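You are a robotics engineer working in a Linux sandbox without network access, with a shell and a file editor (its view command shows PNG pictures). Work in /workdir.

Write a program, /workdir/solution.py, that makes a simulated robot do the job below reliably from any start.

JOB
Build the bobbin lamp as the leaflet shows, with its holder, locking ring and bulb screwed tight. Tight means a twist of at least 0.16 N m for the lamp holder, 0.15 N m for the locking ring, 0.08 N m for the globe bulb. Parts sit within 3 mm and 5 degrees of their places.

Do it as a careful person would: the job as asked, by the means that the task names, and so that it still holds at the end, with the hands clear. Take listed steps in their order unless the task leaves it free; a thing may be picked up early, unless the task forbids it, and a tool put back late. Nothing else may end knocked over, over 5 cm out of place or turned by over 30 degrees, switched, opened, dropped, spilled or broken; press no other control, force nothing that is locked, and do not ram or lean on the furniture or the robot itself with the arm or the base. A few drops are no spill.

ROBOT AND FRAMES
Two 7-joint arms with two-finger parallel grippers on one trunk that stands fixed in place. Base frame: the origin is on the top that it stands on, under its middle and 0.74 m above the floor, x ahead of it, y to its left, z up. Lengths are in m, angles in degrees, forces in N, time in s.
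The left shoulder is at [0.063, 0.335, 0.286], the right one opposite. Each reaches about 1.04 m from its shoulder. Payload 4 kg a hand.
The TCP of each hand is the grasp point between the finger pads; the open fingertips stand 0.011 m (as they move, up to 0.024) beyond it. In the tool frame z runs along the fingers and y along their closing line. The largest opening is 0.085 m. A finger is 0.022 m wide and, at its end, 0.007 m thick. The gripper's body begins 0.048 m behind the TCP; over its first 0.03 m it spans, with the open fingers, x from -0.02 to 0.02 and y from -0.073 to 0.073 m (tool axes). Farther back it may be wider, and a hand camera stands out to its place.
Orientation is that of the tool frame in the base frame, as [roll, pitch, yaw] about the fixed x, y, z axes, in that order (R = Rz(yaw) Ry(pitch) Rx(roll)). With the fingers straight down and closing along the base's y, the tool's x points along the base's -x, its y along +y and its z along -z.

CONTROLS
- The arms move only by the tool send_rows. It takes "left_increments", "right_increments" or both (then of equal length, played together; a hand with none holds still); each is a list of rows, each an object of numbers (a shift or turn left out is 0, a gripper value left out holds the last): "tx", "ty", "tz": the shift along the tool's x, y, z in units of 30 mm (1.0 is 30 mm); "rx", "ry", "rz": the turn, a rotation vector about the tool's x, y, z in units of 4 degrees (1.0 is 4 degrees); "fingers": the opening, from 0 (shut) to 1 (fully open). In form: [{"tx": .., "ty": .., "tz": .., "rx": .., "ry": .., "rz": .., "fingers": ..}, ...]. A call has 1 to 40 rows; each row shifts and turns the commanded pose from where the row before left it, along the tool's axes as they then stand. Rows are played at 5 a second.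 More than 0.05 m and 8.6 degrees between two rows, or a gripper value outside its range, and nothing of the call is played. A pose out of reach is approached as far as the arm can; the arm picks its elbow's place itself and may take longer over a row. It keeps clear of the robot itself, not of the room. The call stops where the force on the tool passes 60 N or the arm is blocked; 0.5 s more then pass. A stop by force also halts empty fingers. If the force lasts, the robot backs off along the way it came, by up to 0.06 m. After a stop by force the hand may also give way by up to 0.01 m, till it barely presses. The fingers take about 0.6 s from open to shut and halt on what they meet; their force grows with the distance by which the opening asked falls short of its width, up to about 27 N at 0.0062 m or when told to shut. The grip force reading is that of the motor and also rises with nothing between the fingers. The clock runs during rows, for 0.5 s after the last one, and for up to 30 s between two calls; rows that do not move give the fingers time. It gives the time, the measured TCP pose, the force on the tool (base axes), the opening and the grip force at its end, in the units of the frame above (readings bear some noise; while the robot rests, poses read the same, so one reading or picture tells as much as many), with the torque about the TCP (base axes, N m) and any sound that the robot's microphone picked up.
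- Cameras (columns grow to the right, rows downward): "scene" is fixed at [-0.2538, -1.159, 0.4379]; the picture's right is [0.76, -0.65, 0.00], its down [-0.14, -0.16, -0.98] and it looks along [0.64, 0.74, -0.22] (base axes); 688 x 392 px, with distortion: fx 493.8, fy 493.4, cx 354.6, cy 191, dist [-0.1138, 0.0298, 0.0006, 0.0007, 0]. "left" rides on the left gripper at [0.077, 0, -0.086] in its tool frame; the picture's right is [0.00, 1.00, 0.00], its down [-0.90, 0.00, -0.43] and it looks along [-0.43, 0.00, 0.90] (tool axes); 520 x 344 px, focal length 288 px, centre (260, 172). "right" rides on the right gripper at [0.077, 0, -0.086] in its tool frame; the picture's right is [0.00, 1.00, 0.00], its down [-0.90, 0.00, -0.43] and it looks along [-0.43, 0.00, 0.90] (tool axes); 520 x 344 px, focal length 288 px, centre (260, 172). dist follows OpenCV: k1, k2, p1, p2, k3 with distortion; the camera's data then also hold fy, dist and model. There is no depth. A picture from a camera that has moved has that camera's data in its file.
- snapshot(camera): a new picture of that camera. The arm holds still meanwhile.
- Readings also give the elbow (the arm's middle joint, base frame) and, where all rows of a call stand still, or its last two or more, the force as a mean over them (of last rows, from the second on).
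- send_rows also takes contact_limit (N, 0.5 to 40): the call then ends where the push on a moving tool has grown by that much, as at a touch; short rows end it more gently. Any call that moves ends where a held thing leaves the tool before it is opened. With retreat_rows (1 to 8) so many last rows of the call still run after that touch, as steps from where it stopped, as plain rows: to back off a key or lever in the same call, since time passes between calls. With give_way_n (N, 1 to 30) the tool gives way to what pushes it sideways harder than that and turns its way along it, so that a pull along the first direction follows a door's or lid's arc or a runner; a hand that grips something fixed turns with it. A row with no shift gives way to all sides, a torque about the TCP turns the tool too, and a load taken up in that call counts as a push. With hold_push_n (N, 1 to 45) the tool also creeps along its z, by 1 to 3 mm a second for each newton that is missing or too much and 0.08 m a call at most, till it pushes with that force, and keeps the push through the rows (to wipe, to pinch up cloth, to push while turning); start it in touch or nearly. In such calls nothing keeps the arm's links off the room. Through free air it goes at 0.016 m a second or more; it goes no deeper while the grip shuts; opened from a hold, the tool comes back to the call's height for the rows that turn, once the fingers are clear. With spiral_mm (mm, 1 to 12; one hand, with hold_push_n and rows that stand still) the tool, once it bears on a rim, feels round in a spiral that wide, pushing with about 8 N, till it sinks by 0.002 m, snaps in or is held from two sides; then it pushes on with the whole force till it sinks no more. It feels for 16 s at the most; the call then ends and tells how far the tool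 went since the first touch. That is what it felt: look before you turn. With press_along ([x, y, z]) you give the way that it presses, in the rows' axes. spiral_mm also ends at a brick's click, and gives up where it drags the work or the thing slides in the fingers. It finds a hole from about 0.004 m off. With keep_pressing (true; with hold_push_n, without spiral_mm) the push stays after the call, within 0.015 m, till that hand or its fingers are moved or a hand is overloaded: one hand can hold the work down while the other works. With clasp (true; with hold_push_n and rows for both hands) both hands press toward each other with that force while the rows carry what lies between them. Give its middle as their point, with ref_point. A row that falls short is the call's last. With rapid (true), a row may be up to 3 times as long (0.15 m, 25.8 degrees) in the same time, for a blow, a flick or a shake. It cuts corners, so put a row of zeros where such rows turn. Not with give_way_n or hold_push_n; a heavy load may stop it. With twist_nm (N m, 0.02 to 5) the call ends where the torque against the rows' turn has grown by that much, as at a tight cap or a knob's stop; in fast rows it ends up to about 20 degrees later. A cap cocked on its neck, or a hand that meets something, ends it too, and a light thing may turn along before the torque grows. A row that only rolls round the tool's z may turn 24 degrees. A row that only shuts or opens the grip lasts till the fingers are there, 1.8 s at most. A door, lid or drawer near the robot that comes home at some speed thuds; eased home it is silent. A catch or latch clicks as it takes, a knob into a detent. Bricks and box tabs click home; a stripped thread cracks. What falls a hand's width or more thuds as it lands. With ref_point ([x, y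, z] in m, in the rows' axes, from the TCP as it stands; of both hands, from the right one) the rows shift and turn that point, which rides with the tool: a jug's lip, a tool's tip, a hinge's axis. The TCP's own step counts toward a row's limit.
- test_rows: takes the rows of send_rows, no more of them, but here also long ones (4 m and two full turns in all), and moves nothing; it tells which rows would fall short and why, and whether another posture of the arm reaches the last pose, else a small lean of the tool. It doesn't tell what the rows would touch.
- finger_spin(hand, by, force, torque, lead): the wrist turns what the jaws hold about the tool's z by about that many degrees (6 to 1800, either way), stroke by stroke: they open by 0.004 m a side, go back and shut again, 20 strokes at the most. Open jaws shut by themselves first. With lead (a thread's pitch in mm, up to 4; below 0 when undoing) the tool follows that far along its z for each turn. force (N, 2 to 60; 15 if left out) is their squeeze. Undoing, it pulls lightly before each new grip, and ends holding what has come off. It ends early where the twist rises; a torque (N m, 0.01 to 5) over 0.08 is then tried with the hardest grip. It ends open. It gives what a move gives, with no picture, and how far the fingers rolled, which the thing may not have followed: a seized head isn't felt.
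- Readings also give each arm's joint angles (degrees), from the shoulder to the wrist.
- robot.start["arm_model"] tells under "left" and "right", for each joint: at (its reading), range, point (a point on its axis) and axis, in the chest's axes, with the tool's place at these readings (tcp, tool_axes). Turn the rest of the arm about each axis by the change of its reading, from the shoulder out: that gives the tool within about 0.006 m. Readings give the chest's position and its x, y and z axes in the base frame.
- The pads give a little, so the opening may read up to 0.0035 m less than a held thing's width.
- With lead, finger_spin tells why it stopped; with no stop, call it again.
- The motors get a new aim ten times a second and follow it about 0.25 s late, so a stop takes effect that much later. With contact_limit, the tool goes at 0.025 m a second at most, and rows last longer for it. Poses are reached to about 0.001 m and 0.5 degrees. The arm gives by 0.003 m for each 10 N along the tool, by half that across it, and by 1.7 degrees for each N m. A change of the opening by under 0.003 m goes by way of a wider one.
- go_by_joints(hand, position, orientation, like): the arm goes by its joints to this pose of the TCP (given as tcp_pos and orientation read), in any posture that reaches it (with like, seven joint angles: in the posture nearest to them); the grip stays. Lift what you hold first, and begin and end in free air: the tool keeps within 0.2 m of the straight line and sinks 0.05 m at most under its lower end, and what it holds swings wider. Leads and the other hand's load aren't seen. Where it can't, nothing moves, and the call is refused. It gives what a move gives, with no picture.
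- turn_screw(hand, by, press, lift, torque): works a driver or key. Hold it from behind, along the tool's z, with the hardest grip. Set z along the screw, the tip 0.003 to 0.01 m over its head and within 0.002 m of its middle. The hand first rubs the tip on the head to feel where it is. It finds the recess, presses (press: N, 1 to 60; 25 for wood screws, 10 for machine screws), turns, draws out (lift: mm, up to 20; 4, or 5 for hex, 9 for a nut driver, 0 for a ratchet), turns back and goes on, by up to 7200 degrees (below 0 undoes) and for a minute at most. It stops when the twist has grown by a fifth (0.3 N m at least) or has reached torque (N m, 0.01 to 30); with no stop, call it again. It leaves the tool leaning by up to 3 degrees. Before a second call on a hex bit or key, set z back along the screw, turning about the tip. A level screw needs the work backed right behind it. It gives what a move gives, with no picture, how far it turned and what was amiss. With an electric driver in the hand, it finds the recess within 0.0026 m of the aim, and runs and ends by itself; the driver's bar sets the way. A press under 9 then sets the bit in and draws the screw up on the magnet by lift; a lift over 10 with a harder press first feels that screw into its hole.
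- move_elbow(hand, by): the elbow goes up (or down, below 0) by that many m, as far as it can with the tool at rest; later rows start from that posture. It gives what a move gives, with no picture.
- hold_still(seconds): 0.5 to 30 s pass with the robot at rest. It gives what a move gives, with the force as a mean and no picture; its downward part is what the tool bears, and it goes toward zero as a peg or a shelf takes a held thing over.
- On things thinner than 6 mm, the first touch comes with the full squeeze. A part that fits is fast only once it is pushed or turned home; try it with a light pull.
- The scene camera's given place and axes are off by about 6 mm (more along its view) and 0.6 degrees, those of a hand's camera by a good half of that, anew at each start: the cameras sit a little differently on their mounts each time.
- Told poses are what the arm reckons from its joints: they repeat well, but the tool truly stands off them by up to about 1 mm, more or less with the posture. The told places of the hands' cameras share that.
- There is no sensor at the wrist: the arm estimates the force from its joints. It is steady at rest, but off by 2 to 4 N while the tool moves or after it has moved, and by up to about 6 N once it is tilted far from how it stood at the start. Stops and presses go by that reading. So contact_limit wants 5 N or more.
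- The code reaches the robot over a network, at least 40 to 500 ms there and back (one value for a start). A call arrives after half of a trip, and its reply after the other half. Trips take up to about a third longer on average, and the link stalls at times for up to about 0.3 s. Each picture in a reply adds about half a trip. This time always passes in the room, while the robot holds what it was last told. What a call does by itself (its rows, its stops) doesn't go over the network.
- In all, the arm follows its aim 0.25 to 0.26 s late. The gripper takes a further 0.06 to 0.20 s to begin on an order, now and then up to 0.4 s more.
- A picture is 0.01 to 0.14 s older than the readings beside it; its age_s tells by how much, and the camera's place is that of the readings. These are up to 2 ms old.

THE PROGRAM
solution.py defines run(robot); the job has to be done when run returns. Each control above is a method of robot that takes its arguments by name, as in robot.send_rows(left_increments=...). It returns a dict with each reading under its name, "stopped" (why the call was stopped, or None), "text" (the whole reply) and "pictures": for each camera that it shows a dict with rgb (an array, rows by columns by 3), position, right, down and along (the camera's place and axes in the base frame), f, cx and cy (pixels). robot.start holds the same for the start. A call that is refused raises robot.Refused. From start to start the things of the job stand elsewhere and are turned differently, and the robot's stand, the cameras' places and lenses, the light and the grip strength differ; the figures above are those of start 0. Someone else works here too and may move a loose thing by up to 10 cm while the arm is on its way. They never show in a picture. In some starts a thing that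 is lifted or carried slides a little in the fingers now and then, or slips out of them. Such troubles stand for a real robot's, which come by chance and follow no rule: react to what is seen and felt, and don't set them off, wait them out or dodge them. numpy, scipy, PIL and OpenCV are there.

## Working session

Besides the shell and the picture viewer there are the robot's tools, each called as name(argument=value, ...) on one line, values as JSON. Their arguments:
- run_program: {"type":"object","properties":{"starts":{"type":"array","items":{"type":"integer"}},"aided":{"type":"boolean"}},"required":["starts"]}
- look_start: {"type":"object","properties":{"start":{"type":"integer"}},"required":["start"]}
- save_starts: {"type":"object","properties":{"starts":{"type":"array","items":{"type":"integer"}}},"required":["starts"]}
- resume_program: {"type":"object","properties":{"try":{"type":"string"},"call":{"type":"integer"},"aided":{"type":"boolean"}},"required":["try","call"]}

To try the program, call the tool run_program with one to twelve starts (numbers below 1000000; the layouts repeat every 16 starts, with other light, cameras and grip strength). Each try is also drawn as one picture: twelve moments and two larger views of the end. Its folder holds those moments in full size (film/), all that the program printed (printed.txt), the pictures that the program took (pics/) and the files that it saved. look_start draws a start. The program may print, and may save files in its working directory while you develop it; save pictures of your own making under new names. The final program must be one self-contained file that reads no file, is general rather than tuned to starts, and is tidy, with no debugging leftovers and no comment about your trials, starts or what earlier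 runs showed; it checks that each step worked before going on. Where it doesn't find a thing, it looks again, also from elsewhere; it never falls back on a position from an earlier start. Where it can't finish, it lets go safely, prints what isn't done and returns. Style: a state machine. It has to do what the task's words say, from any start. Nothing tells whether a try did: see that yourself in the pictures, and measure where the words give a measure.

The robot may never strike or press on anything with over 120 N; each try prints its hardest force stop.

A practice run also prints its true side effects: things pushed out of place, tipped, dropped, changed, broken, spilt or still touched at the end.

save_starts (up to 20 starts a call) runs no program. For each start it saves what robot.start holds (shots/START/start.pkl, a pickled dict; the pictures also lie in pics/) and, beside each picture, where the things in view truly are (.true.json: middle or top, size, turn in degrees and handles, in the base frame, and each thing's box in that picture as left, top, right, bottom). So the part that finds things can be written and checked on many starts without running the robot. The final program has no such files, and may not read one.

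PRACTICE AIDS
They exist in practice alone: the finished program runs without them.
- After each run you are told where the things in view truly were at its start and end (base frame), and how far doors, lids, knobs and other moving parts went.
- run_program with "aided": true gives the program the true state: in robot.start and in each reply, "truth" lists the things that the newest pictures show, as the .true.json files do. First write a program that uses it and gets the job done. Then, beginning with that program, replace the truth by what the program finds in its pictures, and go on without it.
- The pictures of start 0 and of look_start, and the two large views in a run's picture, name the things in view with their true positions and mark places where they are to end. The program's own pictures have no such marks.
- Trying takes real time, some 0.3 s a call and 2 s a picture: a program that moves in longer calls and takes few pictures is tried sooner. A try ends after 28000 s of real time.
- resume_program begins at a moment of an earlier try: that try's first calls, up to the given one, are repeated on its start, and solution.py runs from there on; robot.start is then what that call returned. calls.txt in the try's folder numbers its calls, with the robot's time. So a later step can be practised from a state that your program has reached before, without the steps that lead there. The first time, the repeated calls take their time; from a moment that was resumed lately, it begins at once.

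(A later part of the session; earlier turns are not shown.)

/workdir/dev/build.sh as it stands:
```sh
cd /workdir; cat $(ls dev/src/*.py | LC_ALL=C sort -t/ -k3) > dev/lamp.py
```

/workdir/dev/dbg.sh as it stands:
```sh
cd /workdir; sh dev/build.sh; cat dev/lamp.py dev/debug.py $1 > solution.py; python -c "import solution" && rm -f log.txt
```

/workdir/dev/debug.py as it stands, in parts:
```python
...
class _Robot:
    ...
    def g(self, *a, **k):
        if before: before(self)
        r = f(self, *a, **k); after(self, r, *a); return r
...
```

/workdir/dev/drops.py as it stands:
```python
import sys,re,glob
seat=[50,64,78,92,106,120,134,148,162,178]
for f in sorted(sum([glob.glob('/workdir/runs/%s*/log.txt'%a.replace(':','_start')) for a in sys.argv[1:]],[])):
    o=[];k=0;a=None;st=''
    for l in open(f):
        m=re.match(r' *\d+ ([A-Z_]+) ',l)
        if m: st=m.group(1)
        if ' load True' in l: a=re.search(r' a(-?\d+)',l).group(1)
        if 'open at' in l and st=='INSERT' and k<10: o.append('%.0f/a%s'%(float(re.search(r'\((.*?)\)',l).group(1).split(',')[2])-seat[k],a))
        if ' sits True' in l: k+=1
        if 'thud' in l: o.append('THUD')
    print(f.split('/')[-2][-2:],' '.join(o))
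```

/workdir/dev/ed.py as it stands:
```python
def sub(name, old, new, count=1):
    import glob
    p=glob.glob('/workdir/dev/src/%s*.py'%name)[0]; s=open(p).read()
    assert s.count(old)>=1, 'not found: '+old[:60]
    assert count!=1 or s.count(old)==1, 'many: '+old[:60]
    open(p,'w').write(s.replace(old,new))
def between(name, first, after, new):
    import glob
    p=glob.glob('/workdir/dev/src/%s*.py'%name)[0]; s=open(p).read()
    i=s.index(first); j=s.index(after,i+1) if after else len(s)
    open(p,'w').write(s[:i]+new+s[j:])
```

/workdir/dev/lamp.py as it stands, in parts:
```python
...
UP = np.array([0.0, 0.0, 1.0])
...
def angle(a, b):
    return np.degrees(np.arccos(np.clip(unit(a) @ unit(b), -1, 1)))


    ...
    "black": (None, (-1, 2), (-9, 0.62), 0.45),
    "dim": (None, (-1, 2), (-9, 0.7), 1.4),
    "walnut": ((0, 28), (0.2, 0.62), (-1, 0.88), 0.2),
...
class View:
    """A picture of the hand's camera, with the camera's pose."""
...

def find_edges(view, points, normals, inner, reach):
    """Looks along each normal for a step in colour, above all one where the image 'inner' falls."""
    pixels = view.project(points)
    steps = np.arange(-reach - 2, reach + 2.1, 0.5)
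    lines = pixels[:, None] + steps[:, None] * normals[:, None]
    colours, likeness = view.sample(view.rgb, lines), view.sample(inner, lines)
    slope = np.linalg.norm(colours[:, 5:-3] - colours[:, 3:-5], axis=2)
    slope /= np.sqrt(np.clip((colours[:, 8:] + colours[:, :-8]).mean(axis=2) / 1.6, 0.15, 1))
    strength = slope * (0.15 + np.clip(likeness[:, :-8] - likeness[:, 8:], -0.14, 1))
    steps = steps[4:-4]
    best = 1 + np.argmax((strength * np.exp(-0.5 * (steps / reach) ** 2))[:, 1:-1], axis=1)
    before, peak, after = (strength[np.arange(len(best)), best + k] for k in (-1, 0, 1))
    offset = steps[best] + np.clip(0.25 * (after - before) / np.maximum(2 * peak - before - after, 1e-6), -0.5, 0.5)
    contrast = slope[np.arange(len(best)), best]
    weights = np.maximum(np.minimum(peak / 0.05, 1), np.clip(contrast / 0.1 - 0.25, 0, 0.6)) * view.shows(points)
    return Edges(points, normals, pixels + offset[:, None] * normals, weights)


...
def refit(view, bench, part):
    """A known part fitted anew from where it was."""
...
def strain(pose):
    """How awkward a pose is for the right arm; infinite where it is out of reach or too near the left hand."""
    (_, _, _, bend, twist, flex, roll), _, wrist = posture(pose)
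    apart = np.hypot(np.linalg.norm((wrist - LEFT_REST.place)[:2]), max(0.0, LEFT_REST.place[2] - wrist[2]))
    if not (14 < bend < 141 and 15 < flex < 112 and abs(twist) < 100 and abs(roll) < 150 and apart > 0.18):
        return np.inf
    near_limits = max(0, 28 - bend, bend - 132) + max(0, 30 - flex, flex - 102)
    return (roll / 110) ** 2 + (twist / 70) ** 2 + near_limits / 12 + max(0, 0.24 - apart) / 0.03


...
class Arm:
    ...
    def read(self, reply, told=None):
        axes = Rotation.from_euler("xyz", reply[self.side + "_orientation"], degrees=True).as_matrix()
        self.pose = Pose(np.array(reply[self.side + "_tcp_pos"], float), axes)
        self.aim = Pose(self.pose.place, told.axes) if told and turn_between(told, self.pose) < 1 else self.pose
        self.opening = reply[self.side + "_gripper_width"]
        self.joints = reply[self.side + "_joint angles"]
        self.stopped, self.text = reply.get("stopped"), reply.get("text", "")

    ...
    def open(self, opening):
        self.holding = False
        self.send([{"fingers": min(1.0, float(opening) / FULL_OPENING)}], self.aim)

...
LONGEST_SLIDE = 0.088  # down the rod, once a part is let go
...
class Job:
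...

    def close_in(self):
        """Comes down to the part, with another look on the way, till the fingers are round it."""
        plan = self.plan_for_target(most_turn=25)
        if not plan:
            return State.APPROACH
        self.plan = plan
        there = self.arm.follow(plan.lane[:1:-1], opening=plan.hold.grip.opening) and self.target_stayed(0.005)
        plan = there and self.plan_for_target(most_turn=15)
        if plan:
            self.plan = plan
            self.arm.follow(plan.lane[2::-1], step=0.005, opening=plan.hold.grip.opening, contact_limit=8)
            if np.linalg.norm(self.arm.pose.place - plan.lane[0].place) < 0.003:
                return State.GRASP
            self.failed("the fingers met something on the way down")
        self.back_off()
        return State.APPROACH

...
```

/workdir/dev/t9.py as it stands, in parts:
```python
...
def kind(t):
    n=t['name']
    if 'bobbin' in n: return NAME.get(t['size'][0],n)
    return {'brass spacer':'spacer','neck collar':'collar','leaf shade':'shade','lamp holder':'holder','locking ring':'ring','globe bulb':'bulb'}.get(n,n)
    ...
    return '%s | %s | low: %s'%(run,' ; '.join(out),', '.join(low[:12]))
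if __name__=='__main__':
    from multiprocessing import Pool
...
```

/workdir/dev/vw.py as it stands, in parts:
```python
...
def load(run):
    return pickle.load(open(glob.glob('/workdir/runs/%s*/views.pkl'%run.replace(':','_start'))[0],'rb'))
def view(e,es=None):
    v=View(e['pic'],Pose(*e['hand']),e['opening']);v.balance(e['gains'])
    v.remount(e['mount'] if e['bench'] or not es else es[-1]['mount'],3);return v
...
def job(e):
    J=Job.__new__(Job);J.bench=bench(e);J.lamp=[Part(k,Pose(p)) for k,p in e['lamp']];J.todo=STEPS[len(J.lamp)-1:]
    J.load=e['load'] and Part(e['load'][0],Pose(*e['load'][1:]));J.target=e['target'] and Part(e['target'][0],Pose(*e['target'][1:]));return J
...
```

```bash
cd /workdir/dev && python - <<'EOF'
from ed import *
sub('g_arm','apart > 0.18','apart > 0.135')
sub('g_arm','max(0, 0.24 - apart) / 0.03','max(0, 0.18 - apart) / 0.03')
EOF
sh build.sh; python t6.py | cut -c1-520 | tail -9 | cut -d'|' -f1,11-; python t9.py 022:26 022:22 022:29 022:18 022:21 022:24 | cut -c1-900
```

```text
16 blu a-30 r32 c2 r41 0.5s | hol a-30 r-6 c0 r-4 0.4s | sha a-40 r-11 c1 r11 0.3s | rin a-0 r-74 c0 r-4 0.3s | bul a20 r73 c1 r86 0.5s
17 blu a30 r-13 c1 r-64 0.4s | hol a-0 r1 c0 r-4 0.4s | sha a-30 r-2 c0 r-4 0.2s | rin a20 r89 c1 r-79 0.6s | bul a30 r-68 c1 r-94 0.7s
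18 blu a30 r-53 c1 r-64 0.9s | hol a-0 r-15 c0 r-4 0.4s | sha a-40 r-17 c1 r11 0.3s | rin a-0 r-78 c0 r-4 0.2s | bul a-0 r3 c0 r-4 0.2s
19 blu a30 r-12 c1 r-64 0.3s | hol a-0 r2 c0 r-4 0.4s | sha a-30 r-23 c0 r-4 0.2s | rin a-10 r-39 c0 r-4 0.2s | bul a20 r61 c1 r86 0.8s
22 blu a30 r-13 c1 r-64 0.3s | hol a-0 r4 c0 r-4 0.4s | sha a-30 r-0 c0 r-4 0.2s | rin a-30 r64 STAGE 0.4s | bul a-90 r59 STAGE 0.7s
23 blu a-30 r36 c2 r41 0.4s | hol a-0 r-20 c0 r-4 0.4s | sha a-30 r-24 c0 r-4 0.2s | rin a10 r-99 c0 r56 0.4s | bul a10 r11 c1 r86 0.3s
25 blu a30 r-23 c1 r-64 0.3s | hol a-0 r-1 c0 r-4 0.4s | sha a-50 r-8 c3 r71 0.3s | rin a-10 r-4 c0 r-4 0.2s | bul a-10 r-13 c0 r-4 0.2s
29 blu a60 r-14 c1 r-94 0.4s | hol a90 r-123 c3 r-109 0.5s | sha a-30 r0 c0 r11 0.3s | rin a30 r-85 STAGE 0.6s | bul a10 r-86 c1 r-79 0.5s
34 blu a30 r-64 c1 r-64 0.8s | hol a-0 r-15 c0 r-4 0.4s | sha a-40 r-17 c1 r11 0.3s | rin a-0 r-68 c0 r-4 0.2s | bul a-0 r3 c0 r-4 0.2s
022:26 |  | low: #57 cream 0.43, #62 cream 0.44, #67 cream 0.44, #72 cream 0.43, #77 cream 0.42, #82 cream 0.41, #87 cream 0.43, #92 cream 0.41, #97 cream 0.45, #102 cream 0.43, #107 cream 0.44, #112 cream 0.44
022:22 | #251 ring off 5 tilt 30/32 ; #254 ok ; #259 ring off 5 tilt 10/32 ; #261 ring off 5 tilt 30/32 ; #273 ring off 0 tilt 20/32 ; #275 ring off 5 tilt 20/32 ; #277 ring off 10 tilt 30/32 ; #280 ok ; #314 ring off 10 tilt 30/32 ; #317 ring off 5 tilt 20/32 ; #319 ok ; #333 ring off 0 tilt 20/32 ; #335 ok ; #344 ring missing ; #359 ok | low: #244 ring 0.49, #246 ring 0.39, #249 ring 0.43, #251 ring 0.35, #254 ring 0.42, #256 ring 0.00, #259 ring 0.39, #273 ring 0.49, #275 ring 0.48, #277 ring 0.31, #282 ring 0.00, #285 ring 0.35
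022:29 | #231 shade off 10 tilt 0/0 ; #234 shade off 25 tilt 0/0 ; #236 ok | low: #60 cream 0.46, #170 pink 0.45, #234 shade 0.00, #259 ring 0.50, #261 ring 0.50
022:18 | #21 spacer off 0 tilt 20/0 ; #37 ok | low: #57 cream 0.44
022:21 |  | low: 
022:24 | #20 shade off 10 tilt 10/0 ; #227 ok | low: #58 cream 0.45
```

```bash
cd /workdir && grep -c SET_DOWN runs/022*/log.txt | tr '\n' ' '; awk '/CHOOSE ring/{f=1} f' runs/022_start22/log.txt | grep -v "APPROACH\|CLOSE_IN\|CHOOSE" | cut -c1-150 | tail -52
```

```text
runs/022_start16/log.txt:0 runs/022_start18/log.txt:0 runs/022_start19/log.txt:0 runs/022_start20/log.txt:1 runs/022_start21/log.txt:0 runs/022_start22/log.txt:0 runs/022_start23/log.txt:0 runs/022_start24/log.txt:0 runs/022_start25/log.txt:0 runs/022_start26/log.txt:0 runs/022_start27/log.txt:0 runs/022_start29/log.txt:1   687    plan a-30 roll38 held(0.0,0.0,20.8) way(0.0,0.0,1.0)
  694    #333 seen False (683,-27,17) s0.35 err(1.1,-0.6,0.7) tilt 17/32
  694    plan a-10 roll25 held(0.0,0.0,19.3) way(0.0,0.0,1.0)
  697    #335 seen True (683,-26,18) s0.35 err(1.0,-0.3,2.1) tilt 16/32
  697    plan a-20 roll15 held(-3.0,0.0,19.3) way(0.0,0.0,1.0)
  700    #337 seen True (683,-26,19) s0.31 err(1.4,-0.1,3.0) tilt 26/32
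  700    plan a-30 roll4 held(0.0,0.0,19.3) way(0.0,0.0,1.0)
  704 GRASP ring #338 
  705    shut w14.9 off (0.6,-0.6,0.9)
  705   !! FAILED the grip missed
  711    #344 seen False (683,-26,19) s0.31 err(11.4,-13.1,7.0) tilt 26/19
  711 SEARCH ring #344 
  738    #355 move_elbow (571.2,-198.3,346.7) F (1.2,-1.2,-0.3) w85.3 q (45,33,26,64,16,88,-93) right hand out of reach, approached as far as the arm 
  748    plan a-40 roll71 held(0.0,0.0,19.3) way(0.0,0.0,1.0)
  754    #361 seen False (672,-13,14) s0.33 err(0.4,-0.1,1.9) tilt 17/19
  754    plan a-10 roll3 held(0.0,0.0,19.3) way(0.0,0.0,1.0)
  760    #363 seen True (673,-14,13) s0.37 err(0.8,-1.2,0.8) tilt 19/19
  762    #365 seen True (673,-14,13) s0.31 err(0.6,-1.1,1.1) tilt 20/19
  764 GRASP ring #366 
  766    shut w42.9 off (0.1,-0.5,0.2)
  769 CARRY ring #370 
  774    #372 load True s0.92 (-0.7,0.2,17.8) a-8 err(0.3,-1.4,0.9) tilt 2/2 w42.9
  774    post (581.1,-152.3) err(1.1,-1.3)
  774 INSERT ring #372 q3=-8
  776    #374 bring (0.0,0.3,1.2) to 252.0 F (-0.3,0.9,0.2)
  779    #375 bring (-0.0,0.6,2.6) to 244.0 F (-2.0,0.4,5.5)
  782    #376 send_rows (577.3,-153.2,250.7) F (-1.0,0.1,0.9) w42.4 q (13,29,-8,80,4,62,-6) the right tool went since the first touch: [-0.0019, -0.00
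  782    open at (-1.7,-0.1,233.0) F (-1.0,0.1,0.9)
  783 SCREW ring #377 q3=-8
  855    #380 finger_spin (579.2,-151.7,245.1) F (0.3,-0.9,0.3) w62.9 q (18,36,-3,68,2,77,-17) fingers rolled: 731.0 strokes: 7 stopped: the twist at 
  868    #382 finger_spin (580.6,-151.8,245.4) F (-0.7,-1.5,2.4) w61.6 q (18,36,-2,68,1,76,-21) fingers rolled: 2.0 strokes: 2 stopped: the twist at t
  868 CHECK ring #382 
  870    #384 sits True (-0.7,0.1,0.0) o0.91 v1.00 f1.00
  870    plan a-0 roll-1 held(0.0,0.0,13.3) way(0.0,0.0,1.0)
  874    #386 seen True (528,-318,65) s0.76 err(0.0,-1.2,-0.2) tilt 0/0
  875    #388 seen True (528,-318,65) s0.75 err(-0.1,-1.1,0.3) tilt 0/0
  878 GRASP bulb #389 
  880    shut w42.4 off (-0.5,0.4,0.7)
  883 CARRY bulb #393 
  886    #395 load True s0.85 (-0.2,0.1,12.7) a0 err(1.1,-0.8,1.2) tilt 0/0 w42.4
  886    post (581.2,-152.3) err(1.2,-1.3)
  886 INSERT bulb #395 
  889    #397 bring (0.4,0.9,-0.3) to 298.5 F (-0.5,0.5,-0.4)
  892    #398 bring (-0.7,-0.1,0.5) to 290.5 F (-1.5,-0.8,0.2)
  894    open at (-1.1,0.1,285.0) F (-4.3,-1.1,10.4)
  896 SCREW bulb #401 
  964    #403 finger_spin (580.3,-151.9,288.2) F (0.3,-0.6,0.1) w61.3 q (16,34,-4,62,2,83,-10) fingers rolled: 720.0 strokes: 7 stopped: the twist at 
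  978    #405 finger_spin (580.8,-151.8,291.5) F (0.1,0.1,0.5) w62.9 q (18,34,-2,62,1,84,-16) fingers rolled: 2.0 strokes: 2 stopped: the twist at the
  978 CHECK bulb #405 
  979    #407 sits True (-0.9,-0.2,0.2) o0.70 v1.00 f1.00
  979 LEAVE  #407 
  983 real 2459 s, cpu 48 s
```

```bash
cd /workdir/dev && SC=4 W=360 N=4 python vw.py 022:22/244,246,251,256,277,282,314,344
```

```text
(no output)
```

View /workdir/pics/a.png

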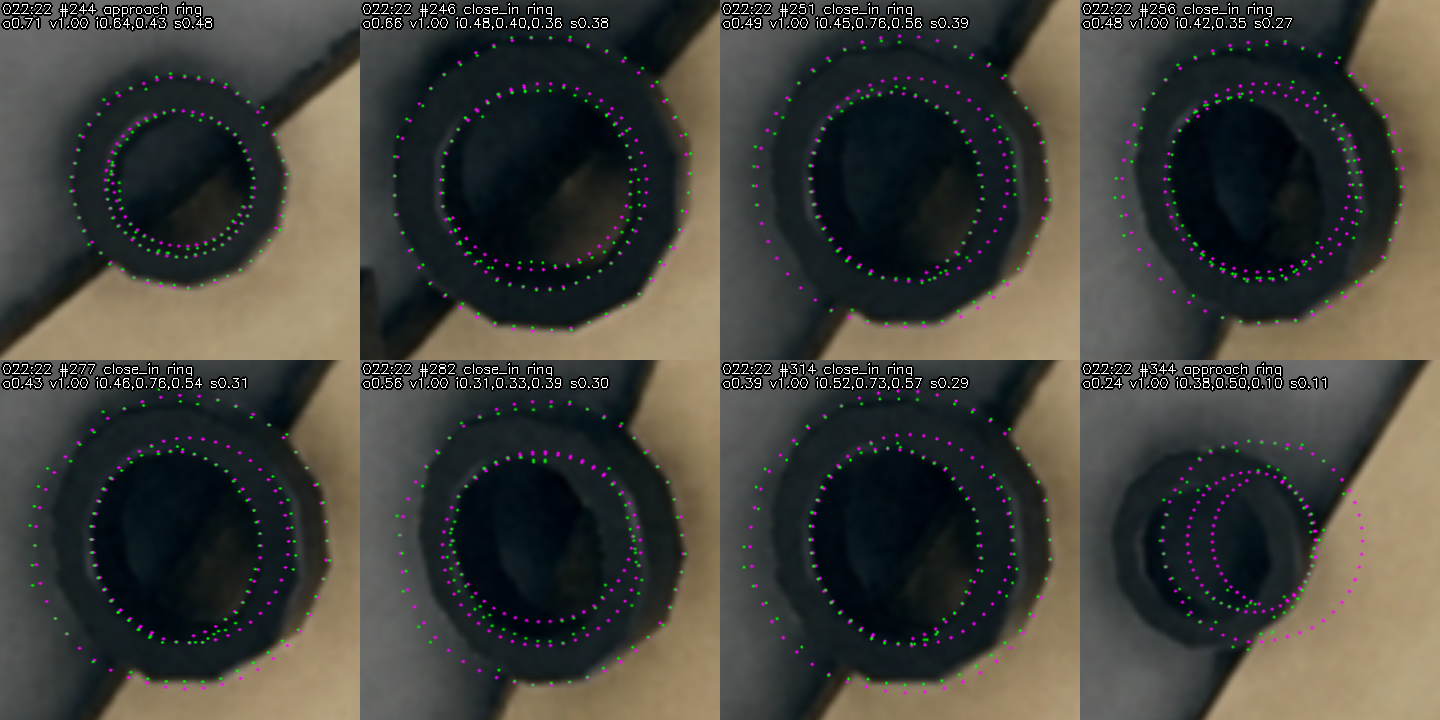

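```bash
cd /workdir/dev && cat > t17.py <<'EOF'
# refit error of black parts for variants
from t9 import *
import lamp
T0=View.tone
def variant(name):
    def tone(self,n):
        return T0(self,n)
    lamp.EDGE=name
fe=lamp.find_edges
def find_edges2(view,points,normals,inner,reach):
    if inner is view.tones.get('black'):
        V=view.hsv[...,2]
        if lamp.EDGE=='dim': inner=view.tone('dim')
        if lamp.EDGE=='log':
            if 'log' not in view.tones: view.tones['log']=np.clip(-np.log(V+0.08)/1.5,-.2,1.5).astype('f4')
            inner=view.tones['log']
        if lamp.EDGE=='logb':
            if 'logb' not in view.tones: view.tones['logb']=(np.clip(-np.log(V+0.08)/1.0,-.2,2.5)-3*V*view.hsv[...,1]).astype('f4')
            inner=view.tones['logb']
    return fe(view,points,normals,inner,reach)
lamp.find_edges=find_edges2
def one(run):
    out=[]
    for e in load(run):
        if e['kind'] in('ring','collar') and e['state'] in('approach','close_in','grasp'):
            v=view(e);J=job(e);ts=[t for t in e['truth'] if kind(t)==e['kind']]
            if not ts or np.linalg.norm(J.target.pose.place-ts[0]['centre'])>.008: continue
            r=[run,e['kind'],ts[0]['tilt']]
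            for nm in('black','dim','log','logb'):
                lamp.EDGE=nm;p=refit(v,J.bench,replace(J.target,score=0));p=refit(v,J.bench,replace(p,score=0))
                r+=[np.linalg.norm(p.pose.place-ts[0]['centre'])*1e3,abs(angle(p.pose.z,UP)-ts[0]['tilt']),p.score]
            out.append(r)
    return out
if __name__=='__main__':
    from multiprocessing import Pool
    R=sum(Pool(2).map(one,sys.argv[1:]),[]);g={}
    for r in R: g.setdefault((r[1],r[0] if r[2]>5 else 'up'),[]).append(r[3:])
    for k in sorted(g): a=np.array(g[k]);print(k,len(a),a.mean(0).round(2).reshape(-1,3).tolist(),'min score',a.min(0)[2::3].round(2))
EOF
python t17.py 022:16 022:18 022:19 022:21 022:22 022:23 022:24 022:25 022:27 022:29 022:20 021:17
```

```text
('collar', 'up') 36 [[1.18, 0.0, 0.76], [1.18, 0.0, 0.77], [1.18, 0.0, 0.77], [1.19, 0.0, 0.77]] min score [0.38 0.45 0.45 0.44]
('ring', '022:18') 3 [[2.43, 2.78, 0.53], [2.51, 2.5, 0.55], [2.59, 2.71, 0.57], [2.67, 2.95, 0.58]] min score [0.5  0.54 0.56 0.58]
('ring', '022:22') 30 [[3.97, 8.16, 0.4], [3.28, 8.02, 0.42], [2.49, 7.19, 0.47], [2.48, 6.38, 0.49]] min score [0.19 0.18 0.28 0.29]
('ring', 'up') 33 [[1.26, 0.0, 0.67], [1.28, 0.0, 0.72], [1.25, 0.0, 0.74], [1.26, 0.0, 0.74]] min score [0.24 0.24 0.26 0.24]
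```

```bash
cd /workdir/dev && python - <<'EOF'
from ed import *
import re,glob
for p in glob.glob('src/*.py'):
    s=open(p).read()
    s=re.sub(r'(find_edges\(view, .*?), view\.tone\(([^()]*)\), reach\)',r'\1, \2, reach)',s)
    open(p,'w').write(s)
sub('c_view','''def find_edges(view, points, normals, inner, reach):
    """Looks along each normal for a step in colour, above all one where the image 'inner' falls."""
''','''def find_edges(view, points, normals, tone, reach):
    """Looks along each normal for a step in colour, above all one where the tone ends."""
    inner = view.tone("dark" if tone == "black" else tone)
''')
sub('c_view','''    "dim": (None''','''    "dark": (None, (-1, 2), (-9, 0.4), 0.65),
    "dim": (None''')
EOF
sh build.sh; grep -n "find_edges(" lamp.py | cut -c1-170; sed -i "s/for nm in('black','dim','log','logb')/for nm in('black',)/; s/^lamp.find_edges=find_edges2//" t17.py; python t17.py 022:16 022:18 022:19 022:21 022:22 022:23 022:24 022:25 022:27 022:29 022:20 021:17; python t4.py | sed 's/.* col /col /' | cut -c1-200
```

```text
308:def find_edges(view, points, normals, tone, reach):
394:    return find_edges(view, np.vstack(sides), normals, "beech", reach)
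399:    return find_edges(view, points, normals, "walnut", reach)
404:    return find_edges(view, points, normals, "brass", reach)
587:    return [find_edges(view, points[bare], side * normals[bare], tone, reach)] if bare.any() else []
601:            outer.append(find_edges(view, points[bare], normals[bare], tone, reach))
('collar', 'up') 36 [[1.17, 0.0, 0.77]] min score [0.44]
('ring', '022:18') 3 [[2.45, 2.49, 0.56]] min score [0.54]
('ring', '022:22') 30 [[2.56, 8.62, 0.46]] min score [0.27]
('ring', 'up') 33 [[1.24, 0.0, 0.74]] min score [0.25]
col 0.79(-1,-2,-0) rin 0.76(-1,-1,-0) hol 0.76(0,-1,-0) bul 0.77(-0,-0,-0) sha 0.61(-3,-2,2|0/5)
col 0.92(-2,-2,-0) rin 0.94(-0,-1,-0) hol 0.81(0,-2,-0) bul 0.78(-1,-1,-0) sha 0.82(-1,-1,1)
col 0.49(-1,-1,-0) BAD:collar 0.16@0.61,-0.02|41 rin 0.79(-1,-2,-2|30/31) hol 0.87(-0,-0,-0) bul 0.78(1,-2,-0) sha 0.65(1,-0,2)
col 0.75(1,-0,-0) rin 0.94(2,-1,-0) hol 0.78(1,-1,-0) bul 0.78(1,0,-0) sha 0.71(2,-1,1)
col 0.75(0,-1,-0) rin 0.63(1,0,-0|34/33) hol 0.75(1,-2,-0) bul 0.79(0,-2,-0) sha 0.68(1,-1,1)
col 0.72(0,1,-0) rin 0.70(1,1,0) hol 0.88(0,1,-0) bul 0.78(0,1,-0) sha 0.64(1,1,1)
col 0.95(-0,1,0) rin 0.97(-1,2,-0) hol 0.87(-1,1,-0) bul 0.79(-1,2,-0) sha 0.64(-1,2,-1|7/8)
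col 0.83(-1,1,-0) rin 0.90(-1,1,-0) hol 0.79(-1,3,-0|104/102) bul 0.79(-1,0,-0) sha 0.62(-1,1,1)
col 0.87(1,1,-0) BAD:collar 0.13@0.61,-0.02|39 rin 0.83(0,1,-2|30/31) hol 0.89(1,1,-0) bul 0.78(1,0,-0) sha 0.72(2,1,2)
```

```bash
cd /workdir && sh dev/dbg.sh
```

```text
(no output)
```

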